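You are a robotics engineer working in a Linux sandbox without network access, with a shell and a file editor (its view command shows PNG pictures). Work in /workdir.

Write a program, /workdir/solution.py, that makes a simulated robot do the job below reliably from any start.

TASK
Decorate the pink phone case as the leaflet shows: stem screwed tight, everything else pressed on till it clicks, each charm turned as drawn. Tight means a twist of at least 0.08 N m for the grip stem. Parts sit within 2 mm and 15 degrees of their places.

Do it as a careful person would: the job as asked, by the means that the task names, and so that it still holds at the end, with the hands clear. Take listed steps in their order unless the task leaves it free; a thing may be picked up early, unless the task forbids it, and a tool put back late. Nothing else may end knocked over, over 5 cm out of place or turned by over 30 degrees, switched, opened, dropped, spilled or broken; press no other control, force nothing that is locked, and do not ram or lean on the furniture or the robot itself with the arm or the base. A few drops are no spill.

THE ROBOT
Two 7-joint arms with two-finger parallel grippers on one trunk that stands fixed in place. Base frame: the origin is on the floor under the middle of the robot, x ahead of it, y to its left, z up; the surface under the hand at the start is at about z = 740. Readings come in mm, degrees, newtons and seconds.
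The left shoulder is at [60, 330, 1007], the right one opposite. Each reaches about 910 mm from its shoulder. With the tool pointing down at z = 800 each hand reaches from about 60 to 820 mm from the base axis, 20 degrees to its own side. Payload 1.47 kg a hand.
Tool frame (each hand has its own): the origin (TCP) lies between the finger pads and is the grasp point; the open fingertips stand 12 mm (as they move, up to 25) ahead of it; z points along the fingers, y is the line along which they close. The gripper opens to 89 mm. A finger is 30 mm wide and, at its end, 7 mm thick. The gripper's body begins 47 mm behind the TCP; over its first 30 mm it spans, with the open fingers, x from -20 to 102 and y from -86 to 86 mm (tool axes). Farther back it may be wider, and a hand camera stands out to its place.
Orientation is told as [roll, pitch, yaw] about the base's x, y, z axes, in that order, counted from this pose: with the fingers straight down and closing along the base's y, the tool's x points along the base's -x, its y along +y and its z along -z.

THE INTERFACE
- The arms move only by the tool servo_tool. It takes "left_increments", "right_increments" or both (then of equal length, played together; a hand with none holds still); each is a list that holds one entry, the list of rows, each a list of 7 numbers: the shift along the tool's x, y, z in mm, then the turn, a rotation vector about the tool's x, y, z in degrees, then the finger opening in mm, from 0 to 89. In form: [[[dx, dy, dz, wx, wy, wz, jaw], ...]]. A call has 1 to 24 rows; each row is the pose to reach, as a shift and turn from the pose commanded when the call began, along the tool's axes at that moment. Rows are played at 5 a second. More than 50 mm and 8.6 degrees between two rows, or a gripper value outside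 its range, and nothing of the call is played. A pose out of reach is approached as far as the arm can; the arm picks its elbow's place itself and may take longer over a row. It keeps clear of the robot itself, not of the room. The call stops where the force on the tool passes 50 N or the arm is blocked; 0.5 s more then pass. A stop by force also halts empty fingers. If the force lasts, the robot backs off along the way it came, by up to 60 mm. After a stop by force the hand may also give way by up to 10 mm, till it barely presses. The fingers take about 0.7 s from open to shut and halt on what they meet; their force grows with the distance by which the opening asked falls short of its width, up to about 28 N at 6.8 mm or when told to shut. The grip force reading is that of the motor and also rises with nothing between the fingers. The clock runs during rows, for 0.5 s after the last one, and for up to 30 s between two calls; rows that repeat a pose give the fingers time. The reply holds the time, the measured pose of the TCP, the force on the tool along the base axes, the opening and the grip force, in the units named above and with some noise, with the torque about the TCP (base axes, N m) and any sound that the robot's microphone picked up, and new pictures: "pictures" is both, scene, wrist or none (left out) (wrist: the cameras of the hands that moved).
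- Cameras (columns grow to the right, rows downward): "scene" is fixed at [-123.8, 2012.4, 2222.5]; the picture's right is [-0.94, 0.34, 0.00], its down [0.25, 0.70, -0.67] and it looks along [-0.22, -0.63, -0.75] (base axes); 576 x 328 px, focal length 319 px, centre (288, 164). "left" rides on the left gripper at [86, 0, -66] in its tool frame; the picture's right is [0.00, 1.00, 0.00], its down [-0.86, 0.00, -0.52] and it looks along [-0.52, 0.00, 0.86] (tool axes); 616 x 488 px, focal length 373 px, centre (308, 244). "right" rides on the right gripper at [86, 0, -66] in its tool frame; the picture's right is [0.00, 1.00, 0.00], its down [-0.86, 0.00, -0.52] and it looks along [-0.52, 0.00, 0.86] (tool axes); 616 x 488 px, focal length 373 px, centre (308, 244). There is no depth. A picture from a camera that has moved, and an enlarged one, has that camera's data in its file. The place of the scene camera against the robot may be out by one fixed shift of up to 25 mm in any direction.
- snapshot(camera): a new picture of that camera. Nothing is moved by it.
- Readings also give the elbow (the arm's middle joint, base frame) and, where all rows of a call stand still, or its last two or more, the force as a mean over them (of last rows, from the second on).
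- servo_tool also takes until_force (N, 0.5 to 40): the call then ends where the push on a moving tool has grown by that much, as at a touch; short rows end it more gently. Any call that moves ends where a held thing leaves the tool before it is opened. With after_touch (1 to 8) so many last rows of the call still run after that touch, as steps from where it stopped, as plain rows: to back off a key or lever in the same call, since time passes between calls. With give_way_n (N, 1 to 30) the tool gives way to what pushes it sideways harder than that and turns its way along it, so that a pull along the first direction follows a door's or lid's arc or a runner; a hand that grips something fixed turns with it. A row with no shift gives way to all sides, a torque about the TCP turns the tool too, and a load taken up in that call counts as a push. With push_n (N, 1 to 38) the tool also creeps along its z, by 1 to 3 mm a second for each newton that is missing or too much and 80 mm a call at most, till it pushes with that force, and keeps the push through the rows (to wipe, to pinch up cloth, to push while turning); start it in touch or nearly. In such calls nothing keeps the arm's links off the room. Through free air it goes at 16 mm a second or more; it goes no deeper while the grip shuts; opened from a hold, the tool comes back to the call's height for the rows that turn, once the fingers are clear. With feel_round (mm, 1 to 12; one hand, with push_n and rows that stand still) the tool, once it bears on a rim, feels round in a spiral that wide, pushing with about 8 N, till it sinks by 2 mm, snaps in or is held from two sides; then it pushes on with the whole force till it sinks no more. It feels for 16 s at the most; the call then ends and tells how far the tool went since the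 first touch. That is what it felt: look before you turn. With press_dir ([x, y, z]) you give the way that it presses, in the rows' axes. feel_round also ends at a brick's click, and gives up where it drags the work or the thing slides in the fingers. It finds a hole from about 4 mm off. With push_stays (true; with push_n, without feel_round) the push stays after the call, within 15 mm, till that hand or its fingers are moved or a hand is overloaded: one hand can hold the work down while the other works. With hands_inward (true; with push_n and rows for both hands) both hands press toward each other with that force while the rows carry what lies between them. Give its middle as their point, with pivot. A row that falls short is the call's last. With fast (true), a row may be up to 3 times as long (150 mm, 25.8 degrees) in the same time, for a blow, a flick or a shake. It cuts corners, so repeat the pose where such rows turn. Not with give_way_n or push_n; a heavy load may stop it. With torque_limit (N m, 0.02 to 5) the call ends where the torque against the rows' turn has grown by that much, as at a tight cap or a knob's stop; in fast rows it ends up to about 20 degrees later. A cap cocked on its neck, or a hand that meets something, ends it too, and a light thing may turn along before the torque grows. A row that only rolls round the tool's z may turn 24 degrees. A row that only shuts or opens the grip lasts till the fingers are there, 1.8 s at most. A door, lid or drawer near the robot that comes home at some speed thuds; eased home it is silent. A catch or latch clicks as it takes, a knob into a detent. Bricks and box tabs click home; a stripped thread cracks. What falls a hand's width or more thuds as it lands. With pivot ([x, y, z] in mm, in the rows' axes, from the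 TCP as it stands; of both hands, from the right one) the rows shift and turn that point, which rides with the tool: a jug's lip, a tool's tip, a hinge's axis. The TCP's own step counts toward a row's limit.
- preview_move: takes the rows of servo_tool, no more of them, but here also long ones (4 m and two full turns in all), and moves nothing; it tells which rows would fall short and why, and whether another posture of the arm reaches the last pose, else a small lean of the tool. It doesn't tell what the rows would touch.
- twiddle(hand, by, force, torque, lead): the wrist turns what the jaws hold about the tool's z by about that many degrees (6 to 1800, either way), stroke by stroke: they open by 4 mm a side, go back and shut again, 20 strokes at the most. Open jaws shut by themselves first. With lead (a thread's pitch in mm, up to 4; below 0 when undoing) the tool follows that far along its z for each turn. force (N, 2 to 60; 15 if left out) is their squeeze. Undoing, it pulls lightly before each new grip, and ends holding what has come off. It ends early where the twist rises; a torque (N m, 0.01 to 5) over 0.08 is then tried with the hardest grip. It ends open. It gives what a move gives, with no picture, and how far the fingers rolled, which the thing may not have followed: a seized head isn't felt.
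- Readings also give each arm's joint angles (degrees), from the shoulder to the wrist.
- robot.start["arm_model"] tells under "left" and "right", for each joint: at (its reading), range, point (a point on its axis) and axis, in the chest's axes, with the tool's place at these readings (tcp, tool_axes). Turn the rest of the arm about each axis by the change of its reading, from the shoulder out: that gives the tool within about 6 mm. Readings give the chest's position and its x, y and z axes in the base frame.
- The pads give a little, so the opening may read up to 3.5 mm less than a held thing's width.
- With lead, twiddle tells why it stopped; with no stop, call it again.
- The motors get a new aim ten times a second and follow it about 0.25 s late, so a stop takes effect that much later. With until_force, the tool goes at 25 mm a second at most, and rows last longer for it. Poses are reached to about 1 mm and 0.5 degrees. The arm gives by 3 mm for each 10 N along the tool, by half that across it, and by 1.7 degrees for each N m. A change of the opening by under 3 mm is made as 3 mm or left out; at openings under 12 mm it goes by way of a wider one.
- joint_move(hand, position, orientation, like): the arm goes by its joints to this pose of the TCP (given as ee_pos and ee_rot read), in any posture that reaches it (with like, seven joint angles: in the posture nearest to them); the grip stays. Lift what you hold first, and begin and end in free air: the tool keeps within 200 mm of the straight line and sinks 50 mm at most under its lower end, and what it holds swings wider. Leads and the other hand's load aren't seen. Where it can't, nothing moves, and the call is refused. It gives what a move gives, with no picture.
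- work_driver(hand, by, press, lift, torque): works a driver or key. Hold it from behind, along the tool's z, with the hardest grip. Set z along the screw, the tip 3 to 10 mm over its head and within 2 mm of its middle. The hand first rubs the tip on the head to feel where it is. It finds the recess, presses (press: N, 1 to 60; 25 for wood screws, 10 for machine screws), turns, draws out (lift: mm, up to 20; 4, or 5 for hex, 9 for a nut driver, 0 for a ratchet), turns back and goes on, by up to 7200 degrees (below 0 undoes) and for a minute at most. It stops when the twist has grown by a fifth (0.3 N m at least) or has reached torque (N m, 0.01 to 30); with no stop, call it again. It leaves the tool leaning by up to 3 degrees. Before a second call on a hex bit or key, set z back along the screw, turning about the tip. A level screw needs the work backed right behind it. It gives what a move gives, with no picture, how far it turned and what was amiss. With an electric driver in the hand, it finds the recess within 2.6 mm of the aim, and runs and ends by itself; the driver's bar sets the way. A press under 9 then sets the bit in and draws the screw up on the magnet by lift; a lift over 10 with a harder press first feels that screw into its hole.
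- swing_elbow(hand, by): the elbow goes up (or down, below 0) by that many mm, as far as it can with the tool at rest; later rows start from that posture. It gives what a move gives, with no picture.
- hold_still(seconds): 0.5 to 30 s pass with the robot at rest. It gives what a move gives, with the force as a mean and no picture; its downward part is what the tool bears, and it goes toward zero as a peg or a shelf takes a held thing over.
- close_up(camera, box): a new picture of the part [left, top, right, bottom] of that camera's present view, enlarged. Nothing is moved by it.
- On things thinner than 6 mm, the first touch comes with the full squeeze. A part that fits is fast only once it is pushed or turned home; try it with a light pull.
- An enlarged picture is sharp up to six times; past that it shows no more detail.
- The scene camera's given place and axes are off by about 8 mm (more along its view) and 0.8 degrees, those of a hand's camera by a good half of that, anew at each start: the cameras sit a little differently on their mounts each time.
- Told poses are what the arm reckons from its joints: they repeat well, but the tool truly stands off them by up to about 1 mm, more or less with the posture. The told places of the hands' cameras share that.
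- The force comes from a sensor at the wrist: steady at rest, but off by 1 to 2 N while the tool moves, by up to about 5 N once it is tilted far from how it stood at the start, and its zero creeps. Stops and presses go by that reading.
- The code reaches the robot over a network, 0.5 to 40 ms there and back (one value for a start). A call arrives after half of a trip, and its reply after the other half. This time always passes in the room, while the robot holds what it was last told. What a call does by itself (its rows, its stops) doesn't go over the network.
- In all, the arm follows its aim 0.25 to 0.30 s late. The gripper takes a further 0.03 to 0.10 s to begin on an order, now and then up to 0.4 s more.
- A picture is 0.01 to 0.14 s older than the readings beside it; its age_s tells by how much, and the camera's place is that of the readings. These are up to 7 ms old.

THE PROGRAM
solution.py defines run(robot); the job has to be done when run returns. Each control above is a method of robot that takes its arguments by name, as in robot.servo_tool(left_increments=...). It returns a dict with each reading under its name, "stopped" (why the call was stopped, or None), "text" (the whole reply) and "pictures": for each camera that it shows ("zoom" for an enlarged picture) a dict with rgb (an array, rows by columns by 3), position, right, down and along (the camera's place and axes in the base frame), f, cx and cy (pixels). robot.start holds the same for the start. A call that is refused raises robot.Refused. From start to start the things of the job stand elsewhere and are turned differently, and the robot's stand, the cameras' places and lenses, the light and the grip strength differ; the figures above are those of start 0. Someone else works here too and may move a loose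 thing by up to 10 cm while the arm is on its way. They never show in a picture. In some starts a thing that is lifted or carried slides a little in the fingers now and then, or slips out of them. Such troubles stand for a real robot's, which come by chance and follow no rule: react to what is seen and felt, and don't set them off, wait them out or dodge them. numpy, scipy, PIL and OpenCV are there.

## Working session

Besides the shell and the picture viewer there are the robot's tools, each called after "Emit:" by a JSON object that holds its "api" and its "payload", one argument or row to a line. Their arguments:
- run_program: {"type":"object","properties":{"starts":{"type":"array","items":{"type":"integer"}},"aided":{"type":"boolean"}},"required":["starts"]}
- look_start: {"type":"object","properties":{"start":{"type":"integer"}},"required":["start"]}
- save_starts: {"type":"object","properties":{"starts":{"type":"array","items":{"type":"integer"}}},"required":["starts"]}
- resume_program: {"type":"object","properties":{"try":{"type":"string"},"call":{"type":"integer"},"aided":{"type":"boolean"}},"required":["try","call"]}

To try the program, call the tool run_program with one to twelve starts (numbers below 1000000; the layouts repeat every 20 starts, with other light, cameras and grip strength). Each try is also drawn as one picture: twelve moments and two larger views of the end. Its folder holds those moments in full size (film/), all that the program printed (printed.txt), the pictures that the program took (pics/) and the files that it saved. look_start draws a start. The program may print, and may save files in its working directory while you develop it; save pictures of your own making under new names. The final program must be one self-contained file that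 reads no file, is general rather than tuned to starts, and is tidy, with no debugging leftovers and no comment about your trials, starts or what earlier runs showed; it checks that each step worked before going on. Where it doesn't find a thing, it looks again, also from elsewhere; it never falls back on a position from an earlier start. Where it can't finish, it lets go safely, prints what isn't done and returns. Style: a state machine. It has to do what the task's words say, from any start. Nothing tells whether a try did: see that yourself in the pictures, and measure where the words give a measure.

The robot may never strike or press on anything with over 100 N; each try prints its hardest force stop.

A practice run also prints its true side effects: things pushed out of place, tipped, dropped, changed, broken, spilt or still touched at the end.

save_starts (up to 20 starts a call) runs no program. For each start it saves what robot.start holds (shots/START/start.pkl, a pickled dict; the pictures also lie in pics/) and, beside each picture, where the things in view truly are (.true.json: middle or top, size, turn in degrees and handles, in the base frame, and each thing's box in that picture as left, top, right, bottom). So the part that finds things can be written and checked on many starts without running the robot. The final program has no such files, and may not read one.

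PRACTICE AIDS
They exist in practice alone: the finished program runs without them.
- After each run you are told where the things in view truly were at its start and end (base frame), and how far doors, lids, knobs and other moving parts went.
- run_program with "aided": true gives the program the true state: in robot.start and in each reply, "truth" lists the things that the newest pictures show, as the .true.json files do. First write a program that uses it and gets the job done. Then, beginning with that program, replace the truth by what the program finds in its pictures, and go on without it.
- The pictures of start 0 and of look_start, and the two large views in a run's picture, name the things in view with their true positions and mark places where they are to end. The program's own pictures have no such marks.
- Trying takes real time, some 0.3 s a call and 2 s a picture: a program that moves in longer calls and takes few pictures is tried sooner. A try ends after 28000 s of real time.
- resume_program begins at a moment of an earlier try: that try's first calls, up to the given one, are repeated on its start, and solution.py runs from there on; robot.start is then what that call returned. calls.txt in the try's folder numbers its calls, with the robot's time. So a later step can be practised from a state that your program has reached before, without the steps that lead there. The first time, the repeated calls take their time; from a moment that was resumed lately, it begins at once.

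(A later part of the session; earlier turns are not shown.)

View /workdir/tmp/a.png

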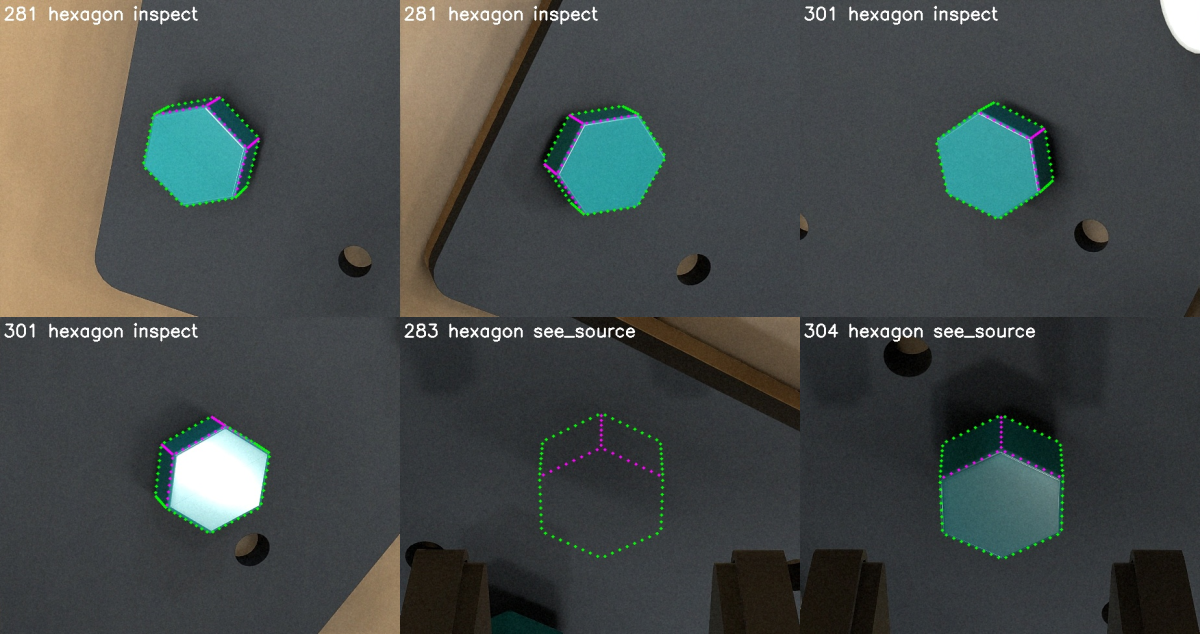

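```bash
cd /workdir && cat build.sh && ./build.sh && wc solution.py && sed -n 1,420p solution.py
```

```text
#!/bin/bash
cd /workdir; cat src/*.py "$@" > solution.py; python -m py_compile solution.py && wc -l solution.py
1782 solution.py
 1782 10761 89226 solution.py
"""Decorates the pink phone case as the leaflet shows.

The hand cameras survey the table and are calibrated on the case's holes. Then each part, in the leaflet's order,
goes through the states of Job:

    find -> decide -> pick -> carry -> gauge -> insert -> screw or press_home -> release -> check -> accept

A part that lies badly is first turned over (hand_over) or righted on the table (set_down). One that sits in its
seat without having clicked is pressed again (reseat, tamp). A step that does not work out leads to recover.
Lengths are in mm, angles in degrees, forces in newtons.
"""

import functools
import math
import re

import cv2
import numpy as np
from scipy.optimize import least_squares
from scipy.spatial.transform import Rotation


# ---------------------------------------------------------------- geometry

UP = np.array([0.0, 0.0, 1.0])
TOOL_DOWN = np.diag([-1.0, 1.0, -1.0])


def unit(v):
    v = np.asarray(v, float)
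    return v / np.maximum(np.linalg.norm(v, axis=-1, keepdims=True), 1e-9)


def turn(vector):
    """The rotation by a rotation vector in degrees."""
    return cv2.Rodrigues(np.radians(np.asarray(vector, float)))[0]


def turn_of(R):
    return Rotation.from_matrix(R).as_rotvec(degrees=True)


def spin(angle):
    c, s = math.cos(math.radians(angle)), math.sin(math.radians(angle))
    return np.array([[c, -s, 0.0], [s, c, 0.0], [0.0, 0.0, 1.0]])


def angle_between(a, b):
    return math.degrees(math.acos(min(1.0, max(-1.0, float(unit(a) @ unit(b))))))


def swing(a, b):
    """The shortest rotation that takes direction a to direction b."""
    axis = np.cross(a, b)
    if np.linalg.norm(axis) < 1e-7:
        axis = np.cross(a, [1.0, 0.0, 0.0] if abs(unit(a)[0]) < 0.9 else [0.0, 1.0, 0.0])
    return turn(unit(axis) * angle_between(a, b))


def heading(v):
    return math.degrees(math.atan2(v[1], v[0]))


def wrap(angle, period=360.0):
    return (angle + period / 2) % period - period / 2


def tool_axes(yaw, lean=0.0, roll=0.0):
    """Fingers down, turned by yaw; a positive lean raises the camera's side, and a roll one of the fingers."""
    return spin(yaw) @ TOOL_DOWN @ turn([roll, lean, 0])


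class Pose:
    """A rigid frame: axes R and origin p."""

    def __init__(self, R, p):
        self.R, self.p = np.array(R, float), np.array(p, float)

    def __matmul__(self, other):
        return Pose(self.R @ other.R, self.R @ other.p + self.p)

    def __call__(self, points):
        return np.asarray(points, float) @ self.R.T + self.p

    @property
    def inverse(self):
        return Pose(self.R.T, -self.R.T @ self.p)

    @property
    def tilt(self):
        return angle_between(self.R[:, 2], UP)

    def shifted(self, shift):
        return Pose(self.R, self.p + shift)

    def raised(self, height):
        return Pose(self.R, self.p + height * UP)

    def backed(self, distance):
        return Pose(self.R, self.p - distance * self.R[:, 2])
# ---------------------------------------------------------------- hands and cameras

CAMERA_MOUNT = Pose(np.array([[0, 1, 0], [-0.85622, 0, -0.51661], [-0.51661, 0, 0.85622]]).T, [86.4, 0, -66.1])
WIDE_OPEN = 89.0
UPPER_ARM, FOREARM, WRIST_OFFSET, WRIST = 297.0, 351.0, 76.0, 246.8
FOREARM_CRANK = math.radians(12.8)
ARM_LENGTH = 647.0


def fingertip(gap):
    """How far the fingertips stand ahead of the TCP at this opening."""
    return float(np.interp(gap, [0, 12, 20, 30, 40, 60, 89], [24.2, 25.1, 25.2, 24.7, 23.9, 21.0, 12.2]))


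class Trouble(Exception):
    """A step did not work out; the state machine decides what comes next."""


class View:
    """A picture with the pose of the tool that carried its camera."""

    def __init__(self, picture, tool, mount, gains=(1.0, 1.0, 1.0)):
        self.rgb = np.ascontiguousarray(picture["rgb"])
        self.gains = np.array(gains, np.float32)
        self.f = float(picture["f"])
        self.centre = np.array([picture["cx"] - 0.5, picture["cy"] - 0.5])
        self.size = np.array(self.rgb.shape[1::-1])
        self.tool = tool
        self.camera = tool @ mount
        self.blind = np.zeros(self.rgb.shape[:2], bool)

    def project(self, points, camera=None):
        camera = camera or self.camera
        local = (np.asarray(points, float) - camera.p) @ camera.R
        return self.centre + self.f * local[..., :2] / np.maximum(local[..., 2:], 1.0)

    def rays(self, pixels):
        flat = (np.asarray(pixels, float) - self.centre) / self.f
        return np.concatenate([flat, np.ones(flat.shape[:-1] + (1,))], -1) @ self.camera.R.T

    def on_level(self, pixels, z):
        rays = self.rays(pixels)
        return self.camera.p + rays * (z - self.camera.p[2]) / np.minimum(rays[..., 2:], -0.02)

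    def scale(self, point):
        """Pixels per mm at this point."""
        return self.f / max((np.asarray(point) - self.camera.p) @ self.camera.R[:, 2], 1.0)

    def shows(self, pixels, margin=0):
        return np.all((pixels >= margin) & (pixels <= self.size - 1 - margin), axis=-1)

    def colours(self, blur):
        """The picture, white-balanced and smoothed, from 0 to about 1."""
        return cv2.GaussianBlur(self.rgb * self.gains / 255, (0, 0), blur)

    def tones(self):
        """Each pixel's hue, saturation and value."""
        return np.moveaxis(cv2.cvtColor(self.colours(0.8), cv2.COLOR_RGB2HSV), -1, 0)

    def sample(self, image, points):
        """The image's values at a grid of points in the room."""
        pixels = self.project(points).astype(np.float32)
        return cv2.remap(image, pixels[..., 0], pixels[..., 1], cv2.INTER_LINEAR, borderMode=cv2.BORDER_REPLICATE)


class Hand:
    """One arm with its gripper and camera."""

    def __init__(self, robot, side, latest, sounds):
        self.robot, self.side, self.latest, self.sounds = robot, side, latest, sounds
        self.sign = 1 if side == "left" else -1
        self.shoulder = np.array(robot.start["chest position"]) + robot.start["arm_model"][side]["point"][0]
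        self.lens = robot.start["pictures"][side]
        self.mount, self.gains, self.case = CAMERA_MOUNT, np.ones(3), None
        self.jaw, self.command, self.weight = WIDE_OPEN, self.pose, 1
        self.held, self.parked = None, False

    def read(self, name):
        return self.latest[f"{self.side}_{name}"]

    def note(self, reply):
        """Takes down a reply's readings and sounds."""
        self.latest.update({"stopped": None, **reply})
        self.sounds.update(re.findall(r"\w+", " ".join(re.findall(r"heard:(.*)", reply["text"]))))
        return reply

    @property
    def pose(self):
        R = Rotation.from_euler("xyz", self.read("ee_rot"), degrees=True).as_matrix()
        return Pose(R @ TOOL_DOWN, self.read("ee_pos"))

    @property
    def force(self):
        return np.array(self.read("contact_force"))

    @property
    def gap(self):
        return float(self.read("finger_gap"))

    @property
    def holding(self):
        return self.held is not None and self.gap > 2.5

    def posture(self, pose):
        """With the elbow up: the distance from shoulder to wrist, how far the last joint is wound (0 to 360),
        and the sine of the wrist's bend."""
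        along = pose.R[:, 2]
        forearm = arm = pose.p - WRIST * along - self.shoulder
        ahead = arm - (arm @ along) * along
        for _ in range(2):
            span = arm - math.copysign(WRIST_OFFSET, forearm @ ahead) * unit(forearm - (forearm @ along) * along)
            length = math.sqrt(span @ span)
            cosine = (length ** 2 + FOREARM ** 2 - UPPER_ARM ** 2) / (2 * length * FOREARM)
            droop = FOREARM_CRANK + math.acos(min(1.0, cosine))
            forearm = math.cos(droop) * span / length + math.sin(droop) * unit(span * span[2] - length ** 2 * UP)
        x, y, _ = forearm @ pose.R
        return length, heading([-x, -y]) % 360, math.copysign(math.hypot(x, y), forearm @ ahead)

    def winding(self, pose):
        return self.posture(pose)[1]

    def reaches(self, pose):
        length, winding, bend = self.posture(pose)
        return 200 < length < ARM_LENGTH - 5 and 22 < winding < 338 and bend > 0.2

    def within_reach(self, pose):
        """The pose, drawn toward the shoulder if it would stretch the arm."""
        for _ in range(3):
            excess = self.posture(pose)[0] - ARM_LENGTH + 3
            if excess < 0.2:
                break
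            pose = pose.shifted(excess * unit((self.shoulder - pose([0, 0, -WRIST])) * [1, 1, 0]))
        return pose

    def play(self, rows, **options):
        """Plays rows of (shift, turn, opening) and returns the reply."""
        rows = [[float(x) for x in (*shift, *vector, jaw)] for shift, vector, jaw in rows]
        return self.note(self.robot.servo_tool(**{f"{self.side}_increments": [rows]}, pictures="none", **options))

    def track(self, afresh=False):
        """Draws the estimate of the commanded pose toward the reading, which scatters round it."""
        miss = self.pose.p - self.command.p
        self.weight = 1 if afresh or np.linalg.norm(miss) > 2.5 else min(self.weight + 1, 4)
        self.command = Pose(turn(turn_of(self.pose.R @ self.command.R.T) / self.weight) @ self.command.R,
                            self.command.p + miss / self.weight)

    def path(self, start, goal, step):
        """Poses from start to goal that turn the way round that the last joint allows."""
        leans, yaws = [], []
        for pose in (start, goal):
            lean = swing(-UP, pose.R[:, 2])
            about = heading(pose.p - self.shoulder) + self.winding(pose)
            leans.append(turn_of(lean))
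            yaws.append(about + wrap(heading(-(lean.T @ pose.R)[:, 0]) - about))
        angle = math.hypot(yaws[1] - yaws[0], np.linalg.norm(leans[1] - leans[0]))
        count = max(1, math.ceil(np.linalg.norm(goal.p - start.p) / step), math.ceil(angle / 7.5))
        poses = [Pose(turn(leans[0] + s * (leans[1] - leans[0])) @ tool_axes(yaws[0] + s * (yaws[1] - yaws[0])),
                      start.p + s * (goal.p - start.p)) for s in np.arange(1, count + 1) / count]
        return [self.within_reach(pose) for pose in poses]

    def follow(self, poses, **options):
        """Goes through the poses. Returns why it was stopped, or None."""
        for first in range(0, len(poses), 23):
            leg, back = poses[first:first + 23], self.command.inverse
            rows = [(back(pose.p), turn_of(back.R @ pose.R), self.jaw) for pose in leg]
            reply = self.play(rows + rows[-1:], **options)
            stopped = reply["stopped"] or ("out of reach" in reply["text"] and "the arm fell short")
            if stopped and "row's line" in stopped:
                way = unit(leg[-1].p - self.command.p)
                self.command = Pose(self.command.R, self.command.p + way * (way @ (self.pose.p - self.command.p)))
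            else:
                self.command = leg[-1]
                if stopped or np.linalg.norm(self.force) < 4:
                    self.track(afresh=bool(stopped))
            if stopped:
                return stopped
        return None

    def move(self, goal, step=40.0, **options):
        """Goes straight to the goal, by so many mm a row. Returns why it was stopped, or None."""
        return self.follow(self.path(self.command, goal, step), **options)

    def settle(self, goal, within=0.55):
        """Takes out what is left of the way to the goal."""
        for _ in range(3):
            if np.linalg.norm(self.pose.p - goal.p) < within or self.move(goal):
                break

    def joint_move(self, pose, like):
        angles = Rotation.from_matrix(pose.R @ TOOL_DOWN).as_euler("xyz", degrees=True).tolist()
        self.note(self.robot.joint_move(hand=self.side, position=pose.p.tolist(), orientation=angles, like=like))
        self.track(afresh=True)

    def relax(self):
        """Makes the tool's present pose the commanded one, which ends any push. Bends back an overstretched elbow."""
        like = list(self.read("joint angles"))
        like[3] = 55 if like[3] < 20 else like[3]
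        self.joint_move(self.pose, like)

    def straighten(self, pose):
        """Goes to a pose high in free air, with the elbow straight up."""
        bearing, winding = heading(pose.p - self.shoulder), self.winding(pose)
        self.joint_move(pose, [-self.sign * bearing, -15, 0, 120, 0, 75, self.sign * (winding - 180)])

    def touch(self, goal):
        """Goes slowly to the goal. Tells whether it met something on the way."""
        return "row's line" in (self.move(goal, 1.2, until_force=3) or "")

    def press(self, force):
        """Presses straight down; the aim leans toward the shoulder, as the arm gives outward under load."""
        way = 0.5 * unit((self.shoulder - self.pose.p) * [1, 1, 0]) - UP
        if not self.move(self.command.shifted(min(force + 3, 30) * way), 1.47, until_force=force):
            self.relax()

    def push(self, force, turns=(0,) * 4, **options):
        """Keeps up a downward push while the tool turns by these angles about its z."""
        rows = [((0, 0, 0), (0, 0, angle), self.jaw) for angle in turns]
        self.play(rows, push_n=force, press_dir=(self.command.R.T @ -UP).tolist(), **options)
        self.relax()

    def raise_elbow(self):
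        """Keeps the elbow from swinging out into the room."""
        sideways = unit(np.cross(UP, self.pose([0, 0, -WRIST]) - self.shoulder))
        if abs(sideways @ (self.read("elbow") - self.shoulder)) > 65:
            self.note(self.robot.swing_elbow(hand=self.side, by=200))
            self.track()

    def set_jaw(self, jaw):
        self.jaw = jaw
        return self.play([((0, 0, 0), (0, 0, 0), jaw)] * 3)

    def let_go(self, margin):
        """Opens each finger by the margin."""
        self.held = None
        self.set_jaw(min(self.gap + 2 * margin, WIDE_OPEN))

    def withdraw(self, distance=12.0, height=28.0):
        """Backs off along the fingers, then rises. Returns why it was stopped, or None."""
        return (self.move(self.command.backed(distance), distance / 4, until_force=5)
                or self.move(self.command.raised(height), 10, until_force=8))

    def look(self):
        picture = self.note(self.robot.snapshot(camera=self.side))["pictures"][self.side]
        return View(picture, self.pose, self.mount, self.gains)

    def look_at(self, point, radius):
        """An enlarged picture of what lies within the radius of the point."""
        whole = View(self.lens, self.pose, self.mount)
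        half = np.minimum(max(radius * whole.scale(point), 41) * whole.size / whole.size[1], whole.size / 2)
        centre = np.clip(whole.project(point), half, whole.size - half)
        box = [int(round(x)) for x in (*(centre - half), *(centre + half))]
        picture = self.note(self.robot.close_up(camera=self.side, box=box))["pictures"]["zoom"]
        return View(picture, self.pose, self.mount, self.gains)

    def viewpoint(self, point, R, distance, below=-6.0, right=0.0):
        """The tool pose with axes R whose camera sees the point so many degrees below and right of its axis."""
        ray = self.mount.R @ unit([math.tan(math.radians(right)), math.tan(math.radians(below)), 1])
        return Pose(R, point - R @ (self.mount.p + distance * ray))


# ---------------------------------------------------------------- the case

TABLE_HEIGHT = 740.0
CASE_ABOVE_TABLE = 29.0
CASE_SIZE = np.array([81.0, 169.0])
CASE_PINK = np.array([200.0, 124.0, 148.0])
WINDOW = np.array([-19.4, 46.4, 0.0])
HOLES = {"star": (21, 65), "round": (21, 33), "stem": (0, -5), "triangle": (-25, -34),
         "square": (25, -34), "heart": (0, -52), "diamond": (-25, -70), "hexagon": (25, -70)}


def pink_pixels(view):
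    red, green, blue = np.moveaxis(cv2.GaussianBlur(view.rgb, (0, 0), 0.8) + 1.0, -1, 0)
    return (red > 1.22 * green) & (red < 2.0 * green) & (blue > 0.93 * green) & (red > 1.08 * blue) & (red > 45)


def outlines(mask):
    contours = cv2.findContours(mask.astype(np.uint8), cv2.RETR_EXTERNAL, cv2.CHAIN_APPROX_NONE)[0]
    return sorted((contour[:, 0] for contour in contours), key=cv2.contourArea, reverse=True)


def spot_case(view):
    """The rough pose of the case's face, if the whole of it is in view."""
    level = TABLE_HEIGHT + CASE_ABOVE_TABLE
    pink = pink_pixels(view)
    for outline in outlines(pink)[:4]:
        box = cv2.boxPoints(cv2.minAreaRect(view.on_level(outline, level)[:, :2].astype(np.float32)))
        short, long = sorted((box[1] - box[0], box[2] - box[1]), key=np.linalg.norm)
        if np.abs([np.linalg.norm(short), np.linalg.norm(long)] - CASE_SIZE - 4).max() > 14:
            continue
        for yaw in (heading(long) - 90, heading(long) + 90):
            case = Pose(spin(yaw), [*box.mean(0), level])
            probes = view.project(case([WINDOW, -WINDOW * [1, 0.4, 1]])).round().astype(int)
            if view.shows(probes).all() and list(pink[probes[:, 1], probes[:, 0]]) == [False, True]:
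                return case
    return None


def agreed_case(views):
    """The rough pose of a case on which two views agree, unlike those drawn on the leaflet; or None."""
    cases = [case for case in map(spot_case, views) if case]
    votes = [sum(np.linalg.norm(case.p - other.p) < 25 for other in cases) for case in cases]
    return cases[np.argmax(votes)] if max(votes, default=0) >= 2 else None


def spot_hole(view, point, slack, diameter=6.0):
    """The pixel at the middle of the dark hole near this point of the case, or None."""
    scale = view.scale(point)
    reach = int((slack + diameter) * scale)
    corner = np.maximum(view.project(point).round().astype(int) - reach, 0)
    patch = view.rgb[corner[1]:corner[1] + 2 * reach, corner[0]:corner[0] + 2 * reach, 0].astype(np.float32)
    if min(patch.shape) < 8 or not view.shows(view.project(point)):
        return None
    width = int(1.6 * diameter * scale) | 1
    face = cv2.morphologyEx(cv2.GaussianBlur(patch, (0, 0), 0.3 * scale), cv2.MORPH_CLOSE, np.ones((width, width)))
    shade = patch / (face + 1)
    best = None
    for outline in outlines(cv2.GaussianBlur(shade, (0, 0), 0.15 * scale) < 0.66):
        if len(outline) < 10 or outline.min() == 0 or (outline.max(0) >= np.array(patch.shape[::-1]) - 1).any():
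            continue
```

```bash
cd /workdir && sed -n 420,900p solution.py
```

```text
            continue
        inside = cv2.fillConvexPoly(np.zeros(patch.shape, np.uint8), cv2.convexHull(outline), 1)
        rim = view.on_level(outline + corner, point[2])[:, :2]
        radii = np.linalg.norm(rim - rim.mean(0), axis=1) + 0.5 / scale
        if abs(2 * radii.mean() / diameter - 1) > 0.22 or radii.std() > 0.12 * radii.mean():
            continue
        dark = np.percentile(shade[inside > 0], 75)
        weight = np.clip((0.92 - shade) / max(0.92 - dark, 0.2), 0, 1) * cv2.dilate(inside, np.ones((5, 5)))
        rows, columns = np.indices(patch.shape)
        pixel = corner + np.array([(columns * weight).sum(), (rows * weight).sum()]) / weight.sum()
        miss = np.linalg.norm(view.on_level(pixel, point[2]) - point)
        if miss < slack and (best is None or miss < best[0]):
            best = miss, pixel


def spot_holes(view, case, slack, names=HOLES):
    """Pairs of a hole's place on the case and its pixel."""
    found = [(np.array([*HOLES[name], 0.0]), 8.6 if name == "stem" else 6.0) for name in names]
    found = [(place, spot_hole(view, case(place), slack, diameter)) for place, diameter in found]
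    return [(place, pixel) for place, pixel in found if pixel is not None]


def calibrate(sightings, case):
    """Fits the camera's mount and the case's pose to (view, holes) pairs; also gives the error in pixels."""
    def unpack(x):
        return CAMERA_MOUNT @ Pose(turn(x[:3]), x[3:6]), Pose(spin(x[6]) @ case.R, case.p + x[7:10])

    def errors(x):
        mount, fitted = unpack(x)
        rows = []
        for (view, holes), shift in zip(sightings, x[10:].reshape(-1, 3)):
            places, pixels = map(np.array, zip(*holes))
            rows.append(view.project(fitted(places) + shift, view.tool @ mount) - pixels)
        return np.concatenate(rows).ravel()

    def residuals(x):
        priors = [x[:3] / 0.7, x[3:6] / 6.0, [(case.p[2] + x[9] - TABLE_HEIGHT - CASE_ABOVE_TABLE) / 1.0], x[10:] / 0.2]
        return np.concatenate([errors(x) / 0.25, *priors])

    x = least_squares(residuals, np.zeros(10 + 3 * len(sightings)), loss="soft_l1", f_scale=2.0).x
    return *unpack(x), float(np.median(np.abs(errors(x))))


def white_balance(view, case):
    """The gains that bring the case's face to its nominal colour."""
    grid = np.mgrid[-30:31:4, -70:71:4, 0:1].reshape(3, -1).T
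    pixels = view.project(case(grid)).round().astype(int)
    columns, rows = pixels[view.shows(pixels)].T
    face = view.rgb[rows, columns][pink_pixels(view)[rows, columns]]
    return np.float32(CASE_PINK / np.median(face, axis=0) if len(face) else (1, 1, 1))


# ---------------------------------------------------------------- the parts

SOCKET_DEPTH = 4.5


def arc(radius, start, end, corners, centre=(0.0, 0.0)):
    angles = np.radians(np.linspace(start, end, corners))
    return centre + np.reshape(radius, (-1, 1)) * np.c_[np.cos(angles), np.sin(angles)]


def polygon(radius, corners=36, start=90.0, centre=(0.0, 0.0)):
    return arc(radius, start, start + 360 - 360 / corners, corners, centre)


def rounded_box(width, length, radius):
    centres = np.array([(1, 1), (-1, 1), (-1, -1), (1, -1)]) * [width / 2 - radius, length / 2 - radius]
    return np.vstack([arc(radius, 90 * k, 90 * k + 90, 6, centre) for k, centre in enumerate(centres)])


def heart_outline():
    lobe = arc(4.7, -39, 150, 12, (4.3, 3.3))
    return np.vstack([[(0, -8.8)], lobe, [(0, 5.2)], lobe[::-1] * [-1, 1]])


class Shape:
    """A body of upright prisms (outline, bottom, top), less its hollows."""

    CELL = 0.25

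    def __init__(self, prisms, hollows=()):
        self.pieces = [np.array([(*point, z) for point in outline for z in levels]) for outline, *levels in prisms]
        self.corners = np.vstack(self.pieces)
        self.low, high = self.corners.min(0) - 1, self.corners.max(0) + 1
        self.middle, self.radius = (self.low + high) / 2, np.linalg.norm(high - self.low - 2) / 2
        self.cells = np.zeros(np.ceil((high - self.low) / self.CELL).astype(int), bool)
        edges = []
        for solid, bodies in ((True, prisms), (False, hollows)):
            for outline, bottom, top in bodies:
                corners = np.round(((outline - self.low[:2]) / self.CELL - 0.5) * 16).astype(np.int32)
                section = cv2.fillPoly(np.zeros(self.cells.shape[:2], np.uint8), [corners[:, ::-1].copy()], 1, shift=4)
                first, last = (round((z - self.low[2]) / self.CELL) for z in (bottom, top))
                self.cells[section > 0, first:last] = solid
                edges += self.trace(outline if solid else outline[::-1], bottom, top)
        self.points, self.tangents, self.first, self.second, self.lengths = map(np.array, zip(*edges))
        self.sharp = (self.first * self.second).sum(1) < 0.85
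        self.bulk = self.low + (np.argwhere(self.cells[1::3, 1::3, 1::3]) * 3 + 1.5) * self.CELL

    @staticmethod
    def trace(outline, bottom, top):
        """Points along a prism's edges, each with its direction, its two faces' normals and its length."""
        def dots(a, b):
            count = max(1, round(np.linalg.norm(b - a) / 1.2))
            return [(a + (k + 0.5) / count * (b - a), unit(b - a), np.linalg.norm(b - a) / count) for k in range(count)]

        ring = np.c_[outline, np.zeros(len(outline))]
        normals = unit(np.cross(np.roll(ring, -1, 0) - ring, UP))
        edges = []
        for a, b, normal, before in zip(ring, np.roll(ring, -1, 0), normals, np.roll(normals, 1, 0)):
            for start, end, other in ((a + top * UP, b + top * UP, UP), (a + bottom * UP, b + bottom * UP, -UP),
                                      (a + bottom * UP, a + top * UP, before)):
                edges += [(point, tangent, normal, other, length) for point, tangent, length in dots(start, end)]
        return edges

    def contains(self, points):
        index = np.clip(((points - self.low) / self.CELL).astype(int), 0, np.array(self.cells.shape) - 1)
        return self.cells[index[..., 0], index[..., 1], index[..., 2]]

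    def visible(self, eye):
        """The edge points seen from the eye: places, directions across them, lengths, and which are outer edges."""
        rays = unit(eye - self.points)
        first, second = (self.first * rays).sum(1) > 0, (self.second * rays).sum(1) > 0
        keep = np.flatnonzero((first != second) | (first & self.sharp))
        rays, rim, bulge = rays[keep], (first != second)[keep], unit(self.first + self.second)[keep]
        across = unit(np.cross(self.tangents[keep], rays))
        across *= np.where((across * bulge).sum(1, keepdims=True) < 0, -1, 1)
        start = self.points[keep] + 0.45 * np.where(rim[:, None], across, bulge)
        march = rays[:, None] * np.arange(0, 22, 0.8)[:, None]
        seen = ~self.contains(start[:, None] + march).any(1)
        outer = rim & ~self.contains(start[:, None] - march).any(1)
        return self.points[keep][seen], across[seen], self.lengths[keep][seen], outer[seen]


class Part:
    """A thing to fit. Its origin is under the middle of its head; y points to the top of the leaflet's drawing.

    seat: where its origin belongs on the case
    symmetry: how often it looks the same in a full turn, 0 if it is round
    grips: for each way to close on its head, the heading and how far to the sides the fingers touch it
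    stub: what the fingers can take from below: its width, and the level up to which they come
    colour: its hue, how far that may stray, and its least saturation; None for white
    """

    def __init__(self, name, shape, seat, symmetry, grips, stub, colour):
        self.name, self.shape, self.seat = name, shape, np.array(seat, float)
        self.symmetry, self.grips, self.stub, self.colour = symmetry, grips, stub, colour
        self.reach = -shape.corners[:, 2].min() or SOCKET_DEPTH
        self.height = shape.corners[:, 2].max()
        self.waist = shape.pieces[0][:, 2].mean()
        self.span = np.linalg.norm(shape.corners[:, :2], axis=1).max()
        self.footprint = shape.cells.any(2).sum() * shape.CELL ** 2

    def twins(self, pose, step=10):
        """The poses in which the part looks the same as in this one."""
        angles = np.arange(0, 360, 360 / self.symmetry if self.symmetry else step)
        return [Pose(pose.R @ spin(angle), pose.p) for angle in angles]


def charm(name, outline, symmetry, grips, colour):
    shape = Shape([(outline, 0.1, 7.9), (polygon(2.5, 16), -2.8, 0.1), (polygon(1.8, 12), -4, -2.8)])
    return Part(name, shape, (*HOLES[name], 0), symmetry, grips, (5.0, 0), colour)


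def leaflet_parts():
    """The parts that the leaflet shows, in its order."""
    stem = Shape([(polygon(12.75), 0, 8), (polygon(7.0, 28), 8, 17), (polygon(6.0, 28), 17, 18),
                  (polygon(4.0, 16), -3, 0), (polygon(3.2, 16), -4, -3)])
    rails = [(rounded_box(2.6, 52, 0.5) + (x, 0), -4, 0) for x in (-11.5, 11.5)]
    lenses = [(polygon(7.6, 28, centre=(0, y)), 0, 5) for y in (-17.9, 0, 17.9)]
    guard = Shape([(rounded_box(31, 61, 6), 0, 5), *rails], lenses)
    disc = Shape([(polygon(17.0, 48), 0, 8), (polygon(15.5, 48), 8, 9.5)], [(polygon(7.25, 28), 0, SOCKET_DEPTH)])
    return [Part("stem", stem, (*HOLES["stem"], 0), 0, [(0, 0)], (8.0, 0), None),
            Part("guard", guard, WINDOW, 2, [(0, 0)], (61.0, 4.5), (43, 19, 0.45)),
            charm("round", polygon(8.45), 0, [(0, 0)], (21, 11, 0.68)),
            charm("star", polygon(np.tile([10.4, 5.2], 5), 10), 5, [(90, 6)], (45, 11, 0.72)),
            charm("heart", heart_outline(), 1, [(90, 3), (0, 0)], (0, 12, 0.54)),
            charm("square", polygon(10.5, 4, 45), 4, [(0, 0)], (128, 35, 0.22)),
            charm("triangle", polygon(10.9, 3), 3, [(90, 0)], (272, 24, 0.42)),
            charm("hexagon", polygon(9.2, 6, 0), 6, [(90, 0)], (185, 22, 0.32)),
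            charm("diamond", polygon([10.5, 7.5, 10.5, 7.5], 4), 2, [(35.5, 0), (-35.5, 0)], (224, 17, 0.45)),
            Part("disc", disc, (*HOLES["stem"], 13.5), 0, [(0, 0)], (34.0, 5), (268, 26, 0.24))]


# ---------------------------------------------------------------- finding a part's pose in pictures

def ramp(x, width):
    return np.clip(x / width, -1, 1)


def evidence(part, colours):
    """For each pixel: 1 where it has the part's colour, 0.5 if washed out by glare, 0 in doubt, -1 where it has not."""
    hue, saturation, value = np.moveaxis(cv2.cvtColor(colours + 0.008, cv2.COLOR_RGB2HSV), -1, 0)
    if part.colour is None:
        pale = ramp(0.24 - saturation, 0.05)
        bright = max(np.percentile(np.where(pale > 0, value, 0), 99), 0.4)
        return np.minimum(pale, ramp(value / bright - 0.4, 0.08)).astype(np.float32)
    middle, spread, least = part.colour
    stray = np.abs(wrap(hue - middle))
    golden = (hue - 27) / 10 + (saturation - 0.43) / 0.2
    rich = ramp(saturation - least, 0.05)
    if part.name == "guard":
        rich = np.minimum(rich, ramp(golden - 1.1, 0.3))
    wood = (np.abs(hue - 25) < 11) & (saturation > 0.3) & (golden < 0.9)
    pink = (np.abs(hue - 340) < 10) & (np.abs(saturation - 0.39) < 0.11)
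    grey = (saturation < 0.16) & (value < 0.55)
    foreign = (stray > spread + (50 if middle > 100 else 12)) & ((saturation > 0.25) | (value < 0.55))
    doubt = ~(wood | pink | grey | foreign)
    washed = doubt & (stray < 0.7 * spread) & (saturation > 0.55 * least)
    return np.maximum(np.minimum(ramp(spread - stray, 3.0), rich), doubt + 0.5 * washed - 1.0).astype(np.float32)


class Sight:
    """A view, prepared for one part that is expected near a point."""

    def __init__(self, view, part, near):
        self.view, self.scale = view, view.scale(near)
        self.step = max(0.1, 0.8 / self.scale)
        self.colours = view.colours(max(0.7, 0.1 * self.scale))
        self.grain = np.median(np.linalg.norm(np.diff(self.colours[::4], axis=1), axis=2)) * 2 * self.step * self.scale
        self.evidence = evidence(part, view.colours(max(0.7, 0.16 * self.scale)))
        self.evidence[view.blind] = -0.4
        radius = part.shape.radius * self.scale
        self.blobs = [self.pick_blob(self.evidence > least, view.project(near), radius) for least in (0.7, 0.2, -0.3)]
        self.blob = self.blobs[0] if len(self.blobs[0]) > 60 * self.scale ** 2 else self.blobs[1]
        slope = np.hypot(*(np.linalg.norm(cv2.Sobel(self.colours, -1, *way), axis=2) for way in ((1, 0), (0, 1))))
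        self.lines = self.contrast(slope * self.step * self.scale / 4, self.colours) > 1.6

    def contrast(self, change, colours):
        """A change of colour over two steps, as a multiple of what shading and grain would give."""
        return change / np.hypot(0.02 * np.linalg.norm(colours, axis=2), 2.2 * self.grain + 0.002)

    def pick_blob(self, mask, expected, radius):
        """The pixels of the patch in the mask that is largest and nearest."""
        mask = cv2.morphologyEx(mask.astype(np.uint8), cv2.MORPH_OPEN, np.ones((int(0.35 * self.scale) * 2 + 1,) * 2))
        joined = cv2.morphologyEx(mask, cv2.MORPH_CLOSE, np.ones((int(0.6 * self.scale) * 2 + 1,) * 2))
        count, labels, stats, centres = cv2.connectedComponentsWithStats(joined)
        if count < 2:
            return np.zeros((0, 2), int)
        distances = np.linalg.norm(centres[1:] - expected, axis=1)
        worth = np.sqrt(stats[1:, cv2.CC_STAT_AREA]) / (1 + (distances / radius) ** 2)
        return np.argwhere((labels == 1 + worth.argmax()) & (mask > 0))[:, ::-1]

    def tangent_planes(self, blob):
        """Outward normals of planes through the camera that touch the blob."""
        ways = polygon(1.0, 20)
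        hull = cv2.convexHull(blob.astype(np.int32))[:, 0]
        tips = hull[(hull @ ways.T).argmax(0)]
        normals = unit(np.cross(self.view.rays(tips + ways[:, ::-1] * [-1, 1]), self.view.rays(tips)))
        return normals[self.view.shows(tips, 3)]

    def match(self, shape, pose, reach):
        """For each visible edge point: its place, the way across, how far off the picture's edge is, how clear that
        is, its length, and whether it is an outer edge."""
        points, across, lengths, outer = shape.visible(pose.inverse(self.view.camera.p))
        points, across = pose(points), across @ pose.R.T
        keep = self.view.shows(self.view.project(points), 3)
        points, across, lengths, outer = points[keep], across[keep], lengths[keep], outer[keep]
        if not keep.any():
            return points, across, lengths, lengths, lengths, outer
        step = self.step
        offsets = step * np.arange(-int(reach / step) - 4, int(reach / step) + 5)
        grid = points[:, None] + offsets[:, None] * across[:, None]
        along = 0.25 * unit(np.cross(across, points - self.view.camera.p))[:, None]
        colours = (self.view.sample(self.colours, grid + along) + self.view.sample(self.colours, grid - along)) / 2
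        belief = self.view.sample(self.evidence, grid)
        change = np.linalg.norm(colours[:, 4:-2] - colours[:, 2:-4], axis=2)
        before, peak, after = change[:, :-2], change[:, 1:-1], change[:, 2:]
        contrast = self.contrast(peak, colours[:, 4:-4])
        support = contrast ** 2 / (contrast ** 2 + 1) * ((peak >= before) & (peak >= after))
        within, beyond = belief[:, :-8], belief[:, 8:]
        border = np.minimum(1, 0.7 + 0.3 * (within - beyond))
        support *= np.where(outer[:, None], border, 0.75 + 0.25 * np.minimum(within, beyond))
        best = (support + 0.2 * np.tanh(contrast / 8) * (support > 0) - 0.25 * (offsets[4:-4] / reach) ** 2).argmax(1)
        before, peak, after, support = (a[np.arange(len(best)), best] for a in (before, peak, after, support))
        finer = np.clip(0.5 * (after - before) / np.maximum(2 * peak - before - after, 1e-6), -0.5, 0.5)
        return points, across, offsets[4:-4][best] + step * finer, support, lengths, outer

    def mismatch(self, shape, pose):
        """Areas in mm2: of the blob that the shape leaves out plus the background that it covers, and of the shape."""
        cell = 1.0 * self.scale
        size = (self.view.size / cell).astype(int)
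        inside, blob = np.zeros((2, size[1], size[0]), bool)
        for image, pixels in ((inside, self.view.project(pose(shape.bulk))), (blob, self.blob)):
            columns, rows = ((pixels[self.view.shows(pixels)] + 0.5) * size / self.view.size).astype(int).T
            image[rows, columns] = True
        belief = cv2.resize(self.evidence, tuple(size), interpolation=cv2.INTER_AREA)
        return (blob & ~inside & (belief > 0.5)).sum() + (inside & (belief < -0.9)).sum() * 0.5, inside.sum()

    def unexplained(self, shape, pose):
        """The area in mm2 of lines in the picture that lie on the shape, away from all its edges."""
        canvas = np.zeros(self.lines.shape, np.uint8)
        cv2.fillConvexPoly(canvas, cv2.convexHull(self.view.project(pose(shape.corners)).astype(np.int32)), 1)
        for pixel in self.view.project(pose(shape.visible(pose.inverse(self.view.camera.p))[0])).astype(int):
            cv2.circle(canvas, pixel.tolist(), int(1.1 * self.scale), 0, -1)
        return (self.lines & (canvas > 0) & (self.evidence > -0.3)).sum() / self.scale ** 2


class Fit:
    """A pose of a part, drawn onto the edges of the sights and scored.
    A prior is a pose, the axes in which it is held, and its spreads: three turns and three shifts."""

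    def __init__(self, part, sights, pose, prior=None, reaches=(2.0, 1.5, 1.0, 0.7, 0.5, 0.4, 0.4)):
        self.pose, self.slack = pose, np.zeros((len(sights), 3))
        for reach in reaches:
            self.refine(part.shape, sights, reach, prior)
        self.score = found = length = wrong = area = 0.0
        for sight, slack in zip(sights, self.slack):
            seen = self.pose.shifted(slack)
            _, _, offsets, support, lengths, outer = sight.match(part.shape, seen, 0.4)
            support = support / (1 + (offsets / 0.4) ** 4)
            amiss, covered = sight.mismatch(part.shape, seen)
            self.score += lengths @ (support - 0.35) - 0.5 * amiss - 10 * slack @ slack
            self.score -= 2 * sight.unexplained(part.shape, seen)
            found, length = found + lengths @ (support * outer), length + lengths @ outer
            wrong, area = wrong + amiss, area + covered
        self.outline, self.amiss = found / max(length, 1), wrong / max(area, 1)
        self.good = self.outline > 0.62 and self.amiss < 0.2

    def refine(self, shape, sights, reach, prior):
        """One least-squares step toward the edges within reach; each sight may be off by a small shift, its slack."""
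        size = 6 + self.slack.size
        normal = np.diag([30.0] * 3 + [0.3] * 3 + [1 / 0.3 ** 2 if len(sights) > 1 else 1e6] * self.slack.size)
        right = -normal @ np.r_[np.zeros(6), self.slack.ravel()]
        for k, sight in enumerate(sights):
            seen = self.pose.shifted(self.slack[k])
            points, across, offsets, support, lengths, outer = sight.match(shape, seen, reach)
            weights = support * lengths * np.where(outer, 1, 0.5) / (1 + (2 * offsets / reach) ** 2) / 0.3 ** 2
            rows = np.zeros((len(points), size))
            rows[:, :3] = np.cross(points - self.pose.p, across)
            rows[:, 3:6] = rows[:, 6 + 3 * k:9 + 3 * k] = across
            normal += rows.T * weights @ rows
            right += rows.T @ (weights * offsets)
        if prior:
            expected, axes, spreads = prior
            turned, shifted = np.radians(turn_of(expected.R @ self.pose.R.T)), expected.p - self.pose.p
            for at, miss, spread in ((slice(0, 3), turned, np.radians(spreads[:3])),
                                     (slice(3, 6), shifted, np.array(spreads[3:]))):
                stiffness = axes / spread ** 2 @ axes.T
                normal[at, at] += stiffness
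                right[at] += stiffness @ miss
        step = np.linalg.solve(normal, right)
        self.pose = Pose(turn(np.degrees(step[:3])) @ self.pose.R, self.pose.p + step[3:6])
        self.slack += step[6:].reshape(-1, 3)


def postures(part, step):
    """Turns of a part that cover all the ways in which it can lie, and the tilt of each."""
    axes = [(tilt, swing(UP, spin(way) @ turn([tilt, 0, 0]) @ UP))
            for tilt in (0, 12, 25, 40, 57, 74, 90, 107, 125, 143, 162, 180)
            for way in np.arange(0, 360, 360 / max(1, round(30 * math.sin(math.radians(tilt)))))]
    spins = np.array([spin(angle) for angle in (np.arange(0, 360 / part.symmetry, step) if part.symmetry else [0])])
    return np.vstack([R @ spins for _, R in axes]), np.repeat([tilt for tilt, _ in axes], len(spins))


def guesses(part, sights, blobs):
    """Poses whose hulls suit the blobs: the best few for each class of tilt."""
    planes = [sight.tangent_planes(blob) for sight, blob in zip(sights, blobs)]
    normals = np.vstack(planes)
    if min(map(len, planes)) < 8:
        return []
    levels = np.concatenate([plane @ sight.view.camera.p for plane, sight in zip(planes, sights)])
    turns, tilts = postures(part, 6)
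    room = levels - np.array([(normal @ turns @ part.shape.corners.T).max(1) for normal in normals]).T
    weights = np.ones_like(room)
    for _ in range(3):
        normal = np.einsum("ak,ki,kj->aij", weights, normals, normals, optimize=True) + 1e-9 * np.eye(3)
        places = np.linalg.solve(normal, (weights * room @ normals)[..., None])[..., 0]
        misses = room - places @ normals.T
        weights = 1 / (1 + (misses / 0.7) ** 2)
    costs = np.log1p((misses / 0.7) ** 2).mean(1)
    poses = []
    for low, high in ((0, 0), (1, 60), (61, 110), (111, 179), (180, 180)):
        left = np.where((tilts >= low) & (tilts <= high), costs, np.inf)
        for _ in range(2):
            k = left.argmin()
            if left[k] < costs.min() + 0.45:
                poses.append(Pose(turns[k], places[k]))
            left[np.einsum("aij,ij->a", turns, turns[k]) > 1 + 2 * math.cos(math.radians(28))] = np.inf
    return poses


def sweep(part, sights, middle):
    """Poses round this middle whose edges lie best on the pictures' lines, whatever the colours."""
    shifts = np.mgrid[-4.5:5:1.5, -4.5:5:1.5, -3:4:1.5].reshape(3, -1).T
    gaps = [cv2.distanceTransform((~sight.lines).astype(np.uint8), cv2.DIST_L2, 3) / sight.scale for sight in sights]
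    rewards, rated = [np.exp(-(gap / 0.8) ** 2) - 0.5 for gap in gaps], []
    for R in postures(part, 12)[0]:
        pose, scores = Pose(R, middle - R @ part.shape.middle), 0
        for sight, reward in zip(sights, rewards):
            points, _, lengths, _ = part.shape.visible(pose.inverse(sight.view.camera.p))
            scores = scores + sight.view.sample(reward, pose(points) + shifts[:, None]) @ lengths
        rated.append((scores.max(), pose.shifted(shifts[scores.argmax()])))
    return [pose for _, pose in sorted(rated, key=lambda pair: -pair[0])[:60]]


def locate(part, sights):
    """The best fit of a part to two or more sights, or None."""
    sights = [sight for sight in sights if len(sight.blob) > 30 * sight.scale ** 2]
    if len(sights) < 2:
        return None
    fits = []
    for blobs in zip(*(sight.blobs for sight in sights)):
        if min(map(len, blobs)) > 100:
            fits += [Fit(part, sights, pose) for pose in guesses(part, sights, blobs)]
    best = max(fits, key=lambda fit: fit.score, default=None)
    if best and best.amiss < 0.45 and not (best.good and (best.outline > 0.85 or best.score > 25 * len(sights))):
        fits += [Fit(part, sights, pose) for pose in sweep(part, sights, best.pose(part.shape.middle))]
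    return max(fits, key=lambda fit: fit.score + 4 * (fit.pose.tilt < 45), default=None)


# ---------------------------------------------------------------- what stands on the table

JIG_SIZE, JIG_HEIGHT = np.array([120.0, 204.0]), 16.0
TRAY_SIZE, TRAY_HEIGHT = np.array([90.0, 140.0]), 12.0
LEAFLET_DEPTH, LEAFLET_HEIGHT, LEAFLET_EDGE_HEIGHT = 185.0, 265.0, 5.0


class Block:
    """A convex obstacle round some points: twelve walls, the first facing along the axes' x, a top and a slope."""

    def __init__(self, points, axes=np.eye(3), slope=UP):
        walls = np.c_[polygon(1.0, 12, heading(axes[:, 0])), np.zeros(12)]
        self.normals = np.vstack([walls, UP, slope])
        self.levels = (np.asarray(points) @ self.normals.T).max(0)

    @classmethod
    def box(cls, pose, size):
        return cls(pose(np.array([(1, 1, 0), (-1, 1, 0), (-1, -1, 0), (1, -1, 0)]) * [*size, 0] / 2), pose.R)

    @classmethod
    def post(cls, top, radius):
        return cls(top + np.c_[polygon(radius, 12), np.zeros(12)])

    def distance(self, points):
        return (points @ self.normals.T - self.levels).max(-1)


def finger_free(view):
    """Where in a whole picture the wide-open fingers are sure not to be."""
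    rows, columns = np.indices(view.rgb.shape[:2])
    return (rows < view.centre[1] + 0.13 * view.f) | (np.abs(columns - view.centre[0]) < 0.28 * view.f)


def paper_outlines(view, table):
    """The outlines of large white sheets."""
    _, saturation, value = view.tones()
    white = ((saturation < 0.22) & (value > 0.45) & ~view.blind).astype(np.uint8)
    return [outline for outline in outlines(cv2.morphologyEx(white, cv2.MORPH_CLOSE, np.ones((5, 5))))[:6]
            if cv2.contourArea(view.on_level(cv2.convexHull(outline)[:, 0], table)[:, :2].astype(np.float32)) > 4000]


def leaflet_block(view, outline, table):
    """The leaning leaflet behind the straight foot of this outline, or None."""
    points = view.on_level(outline[view.shows(outline, 3)], table + LEAFLET_EDGE_HEIGHT)
    points = points[np.linalg.norm(points - view.camera.p, axis=1) < 900]
    best = (0, None, None)
    for yaw in np.arange(-45, 45, 0.5):
        depths = points @ spin(yaw)[:, 0]
        if len(depths) > 40:
            foot = np.percentile(depths, 4)
            best = max(best, ((np.abs(depths - foot) < 2.5).sum(), yaw, foot), key=lambda line: line[0])
    count, yaw, foot = best
    if count < 40:
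        return None
    axes = spin(yaw)
    span = (points @ axes)[np.abs(points @ axes[:, 0] - foot) < 4, 1]
    corners = [(foot - 6 + depth, side, table + height) for side in (span.min() - 5, span.max() + 5)
               for depth, height in ((0, 0), (LEAFLET_DEPTH, LEAFLET_HEIGHT), (LEAFLET_DEPTH + 30, 0))]
    return Block(corners @ axes.T, axes, axes @ unit([-LEAFLET_HEIGHT, 0, LEAFLET_DEPTH]))


def patches(view, part, table):
    """Patches of the part's colour that lie off the papers: (place, ray to it, area in mm2, mean evidence)."""
    belief = evidence(part, view.colours(0.7))
    mask = ((belief > 0.2) & ~view.blind).astype(np.uint8)
    for outline in paper_outlines(view, table):
        cv2.fillConvexPoly(mask, cv2.convexHull(outline), 0)
    mask = cv2.morphologyEx(mask, cv2.MORPH_OPEN, np.ones((2, 2)))
    _, labels, stats, centres = cv2.connectedComponentsWithStats(mask)
```

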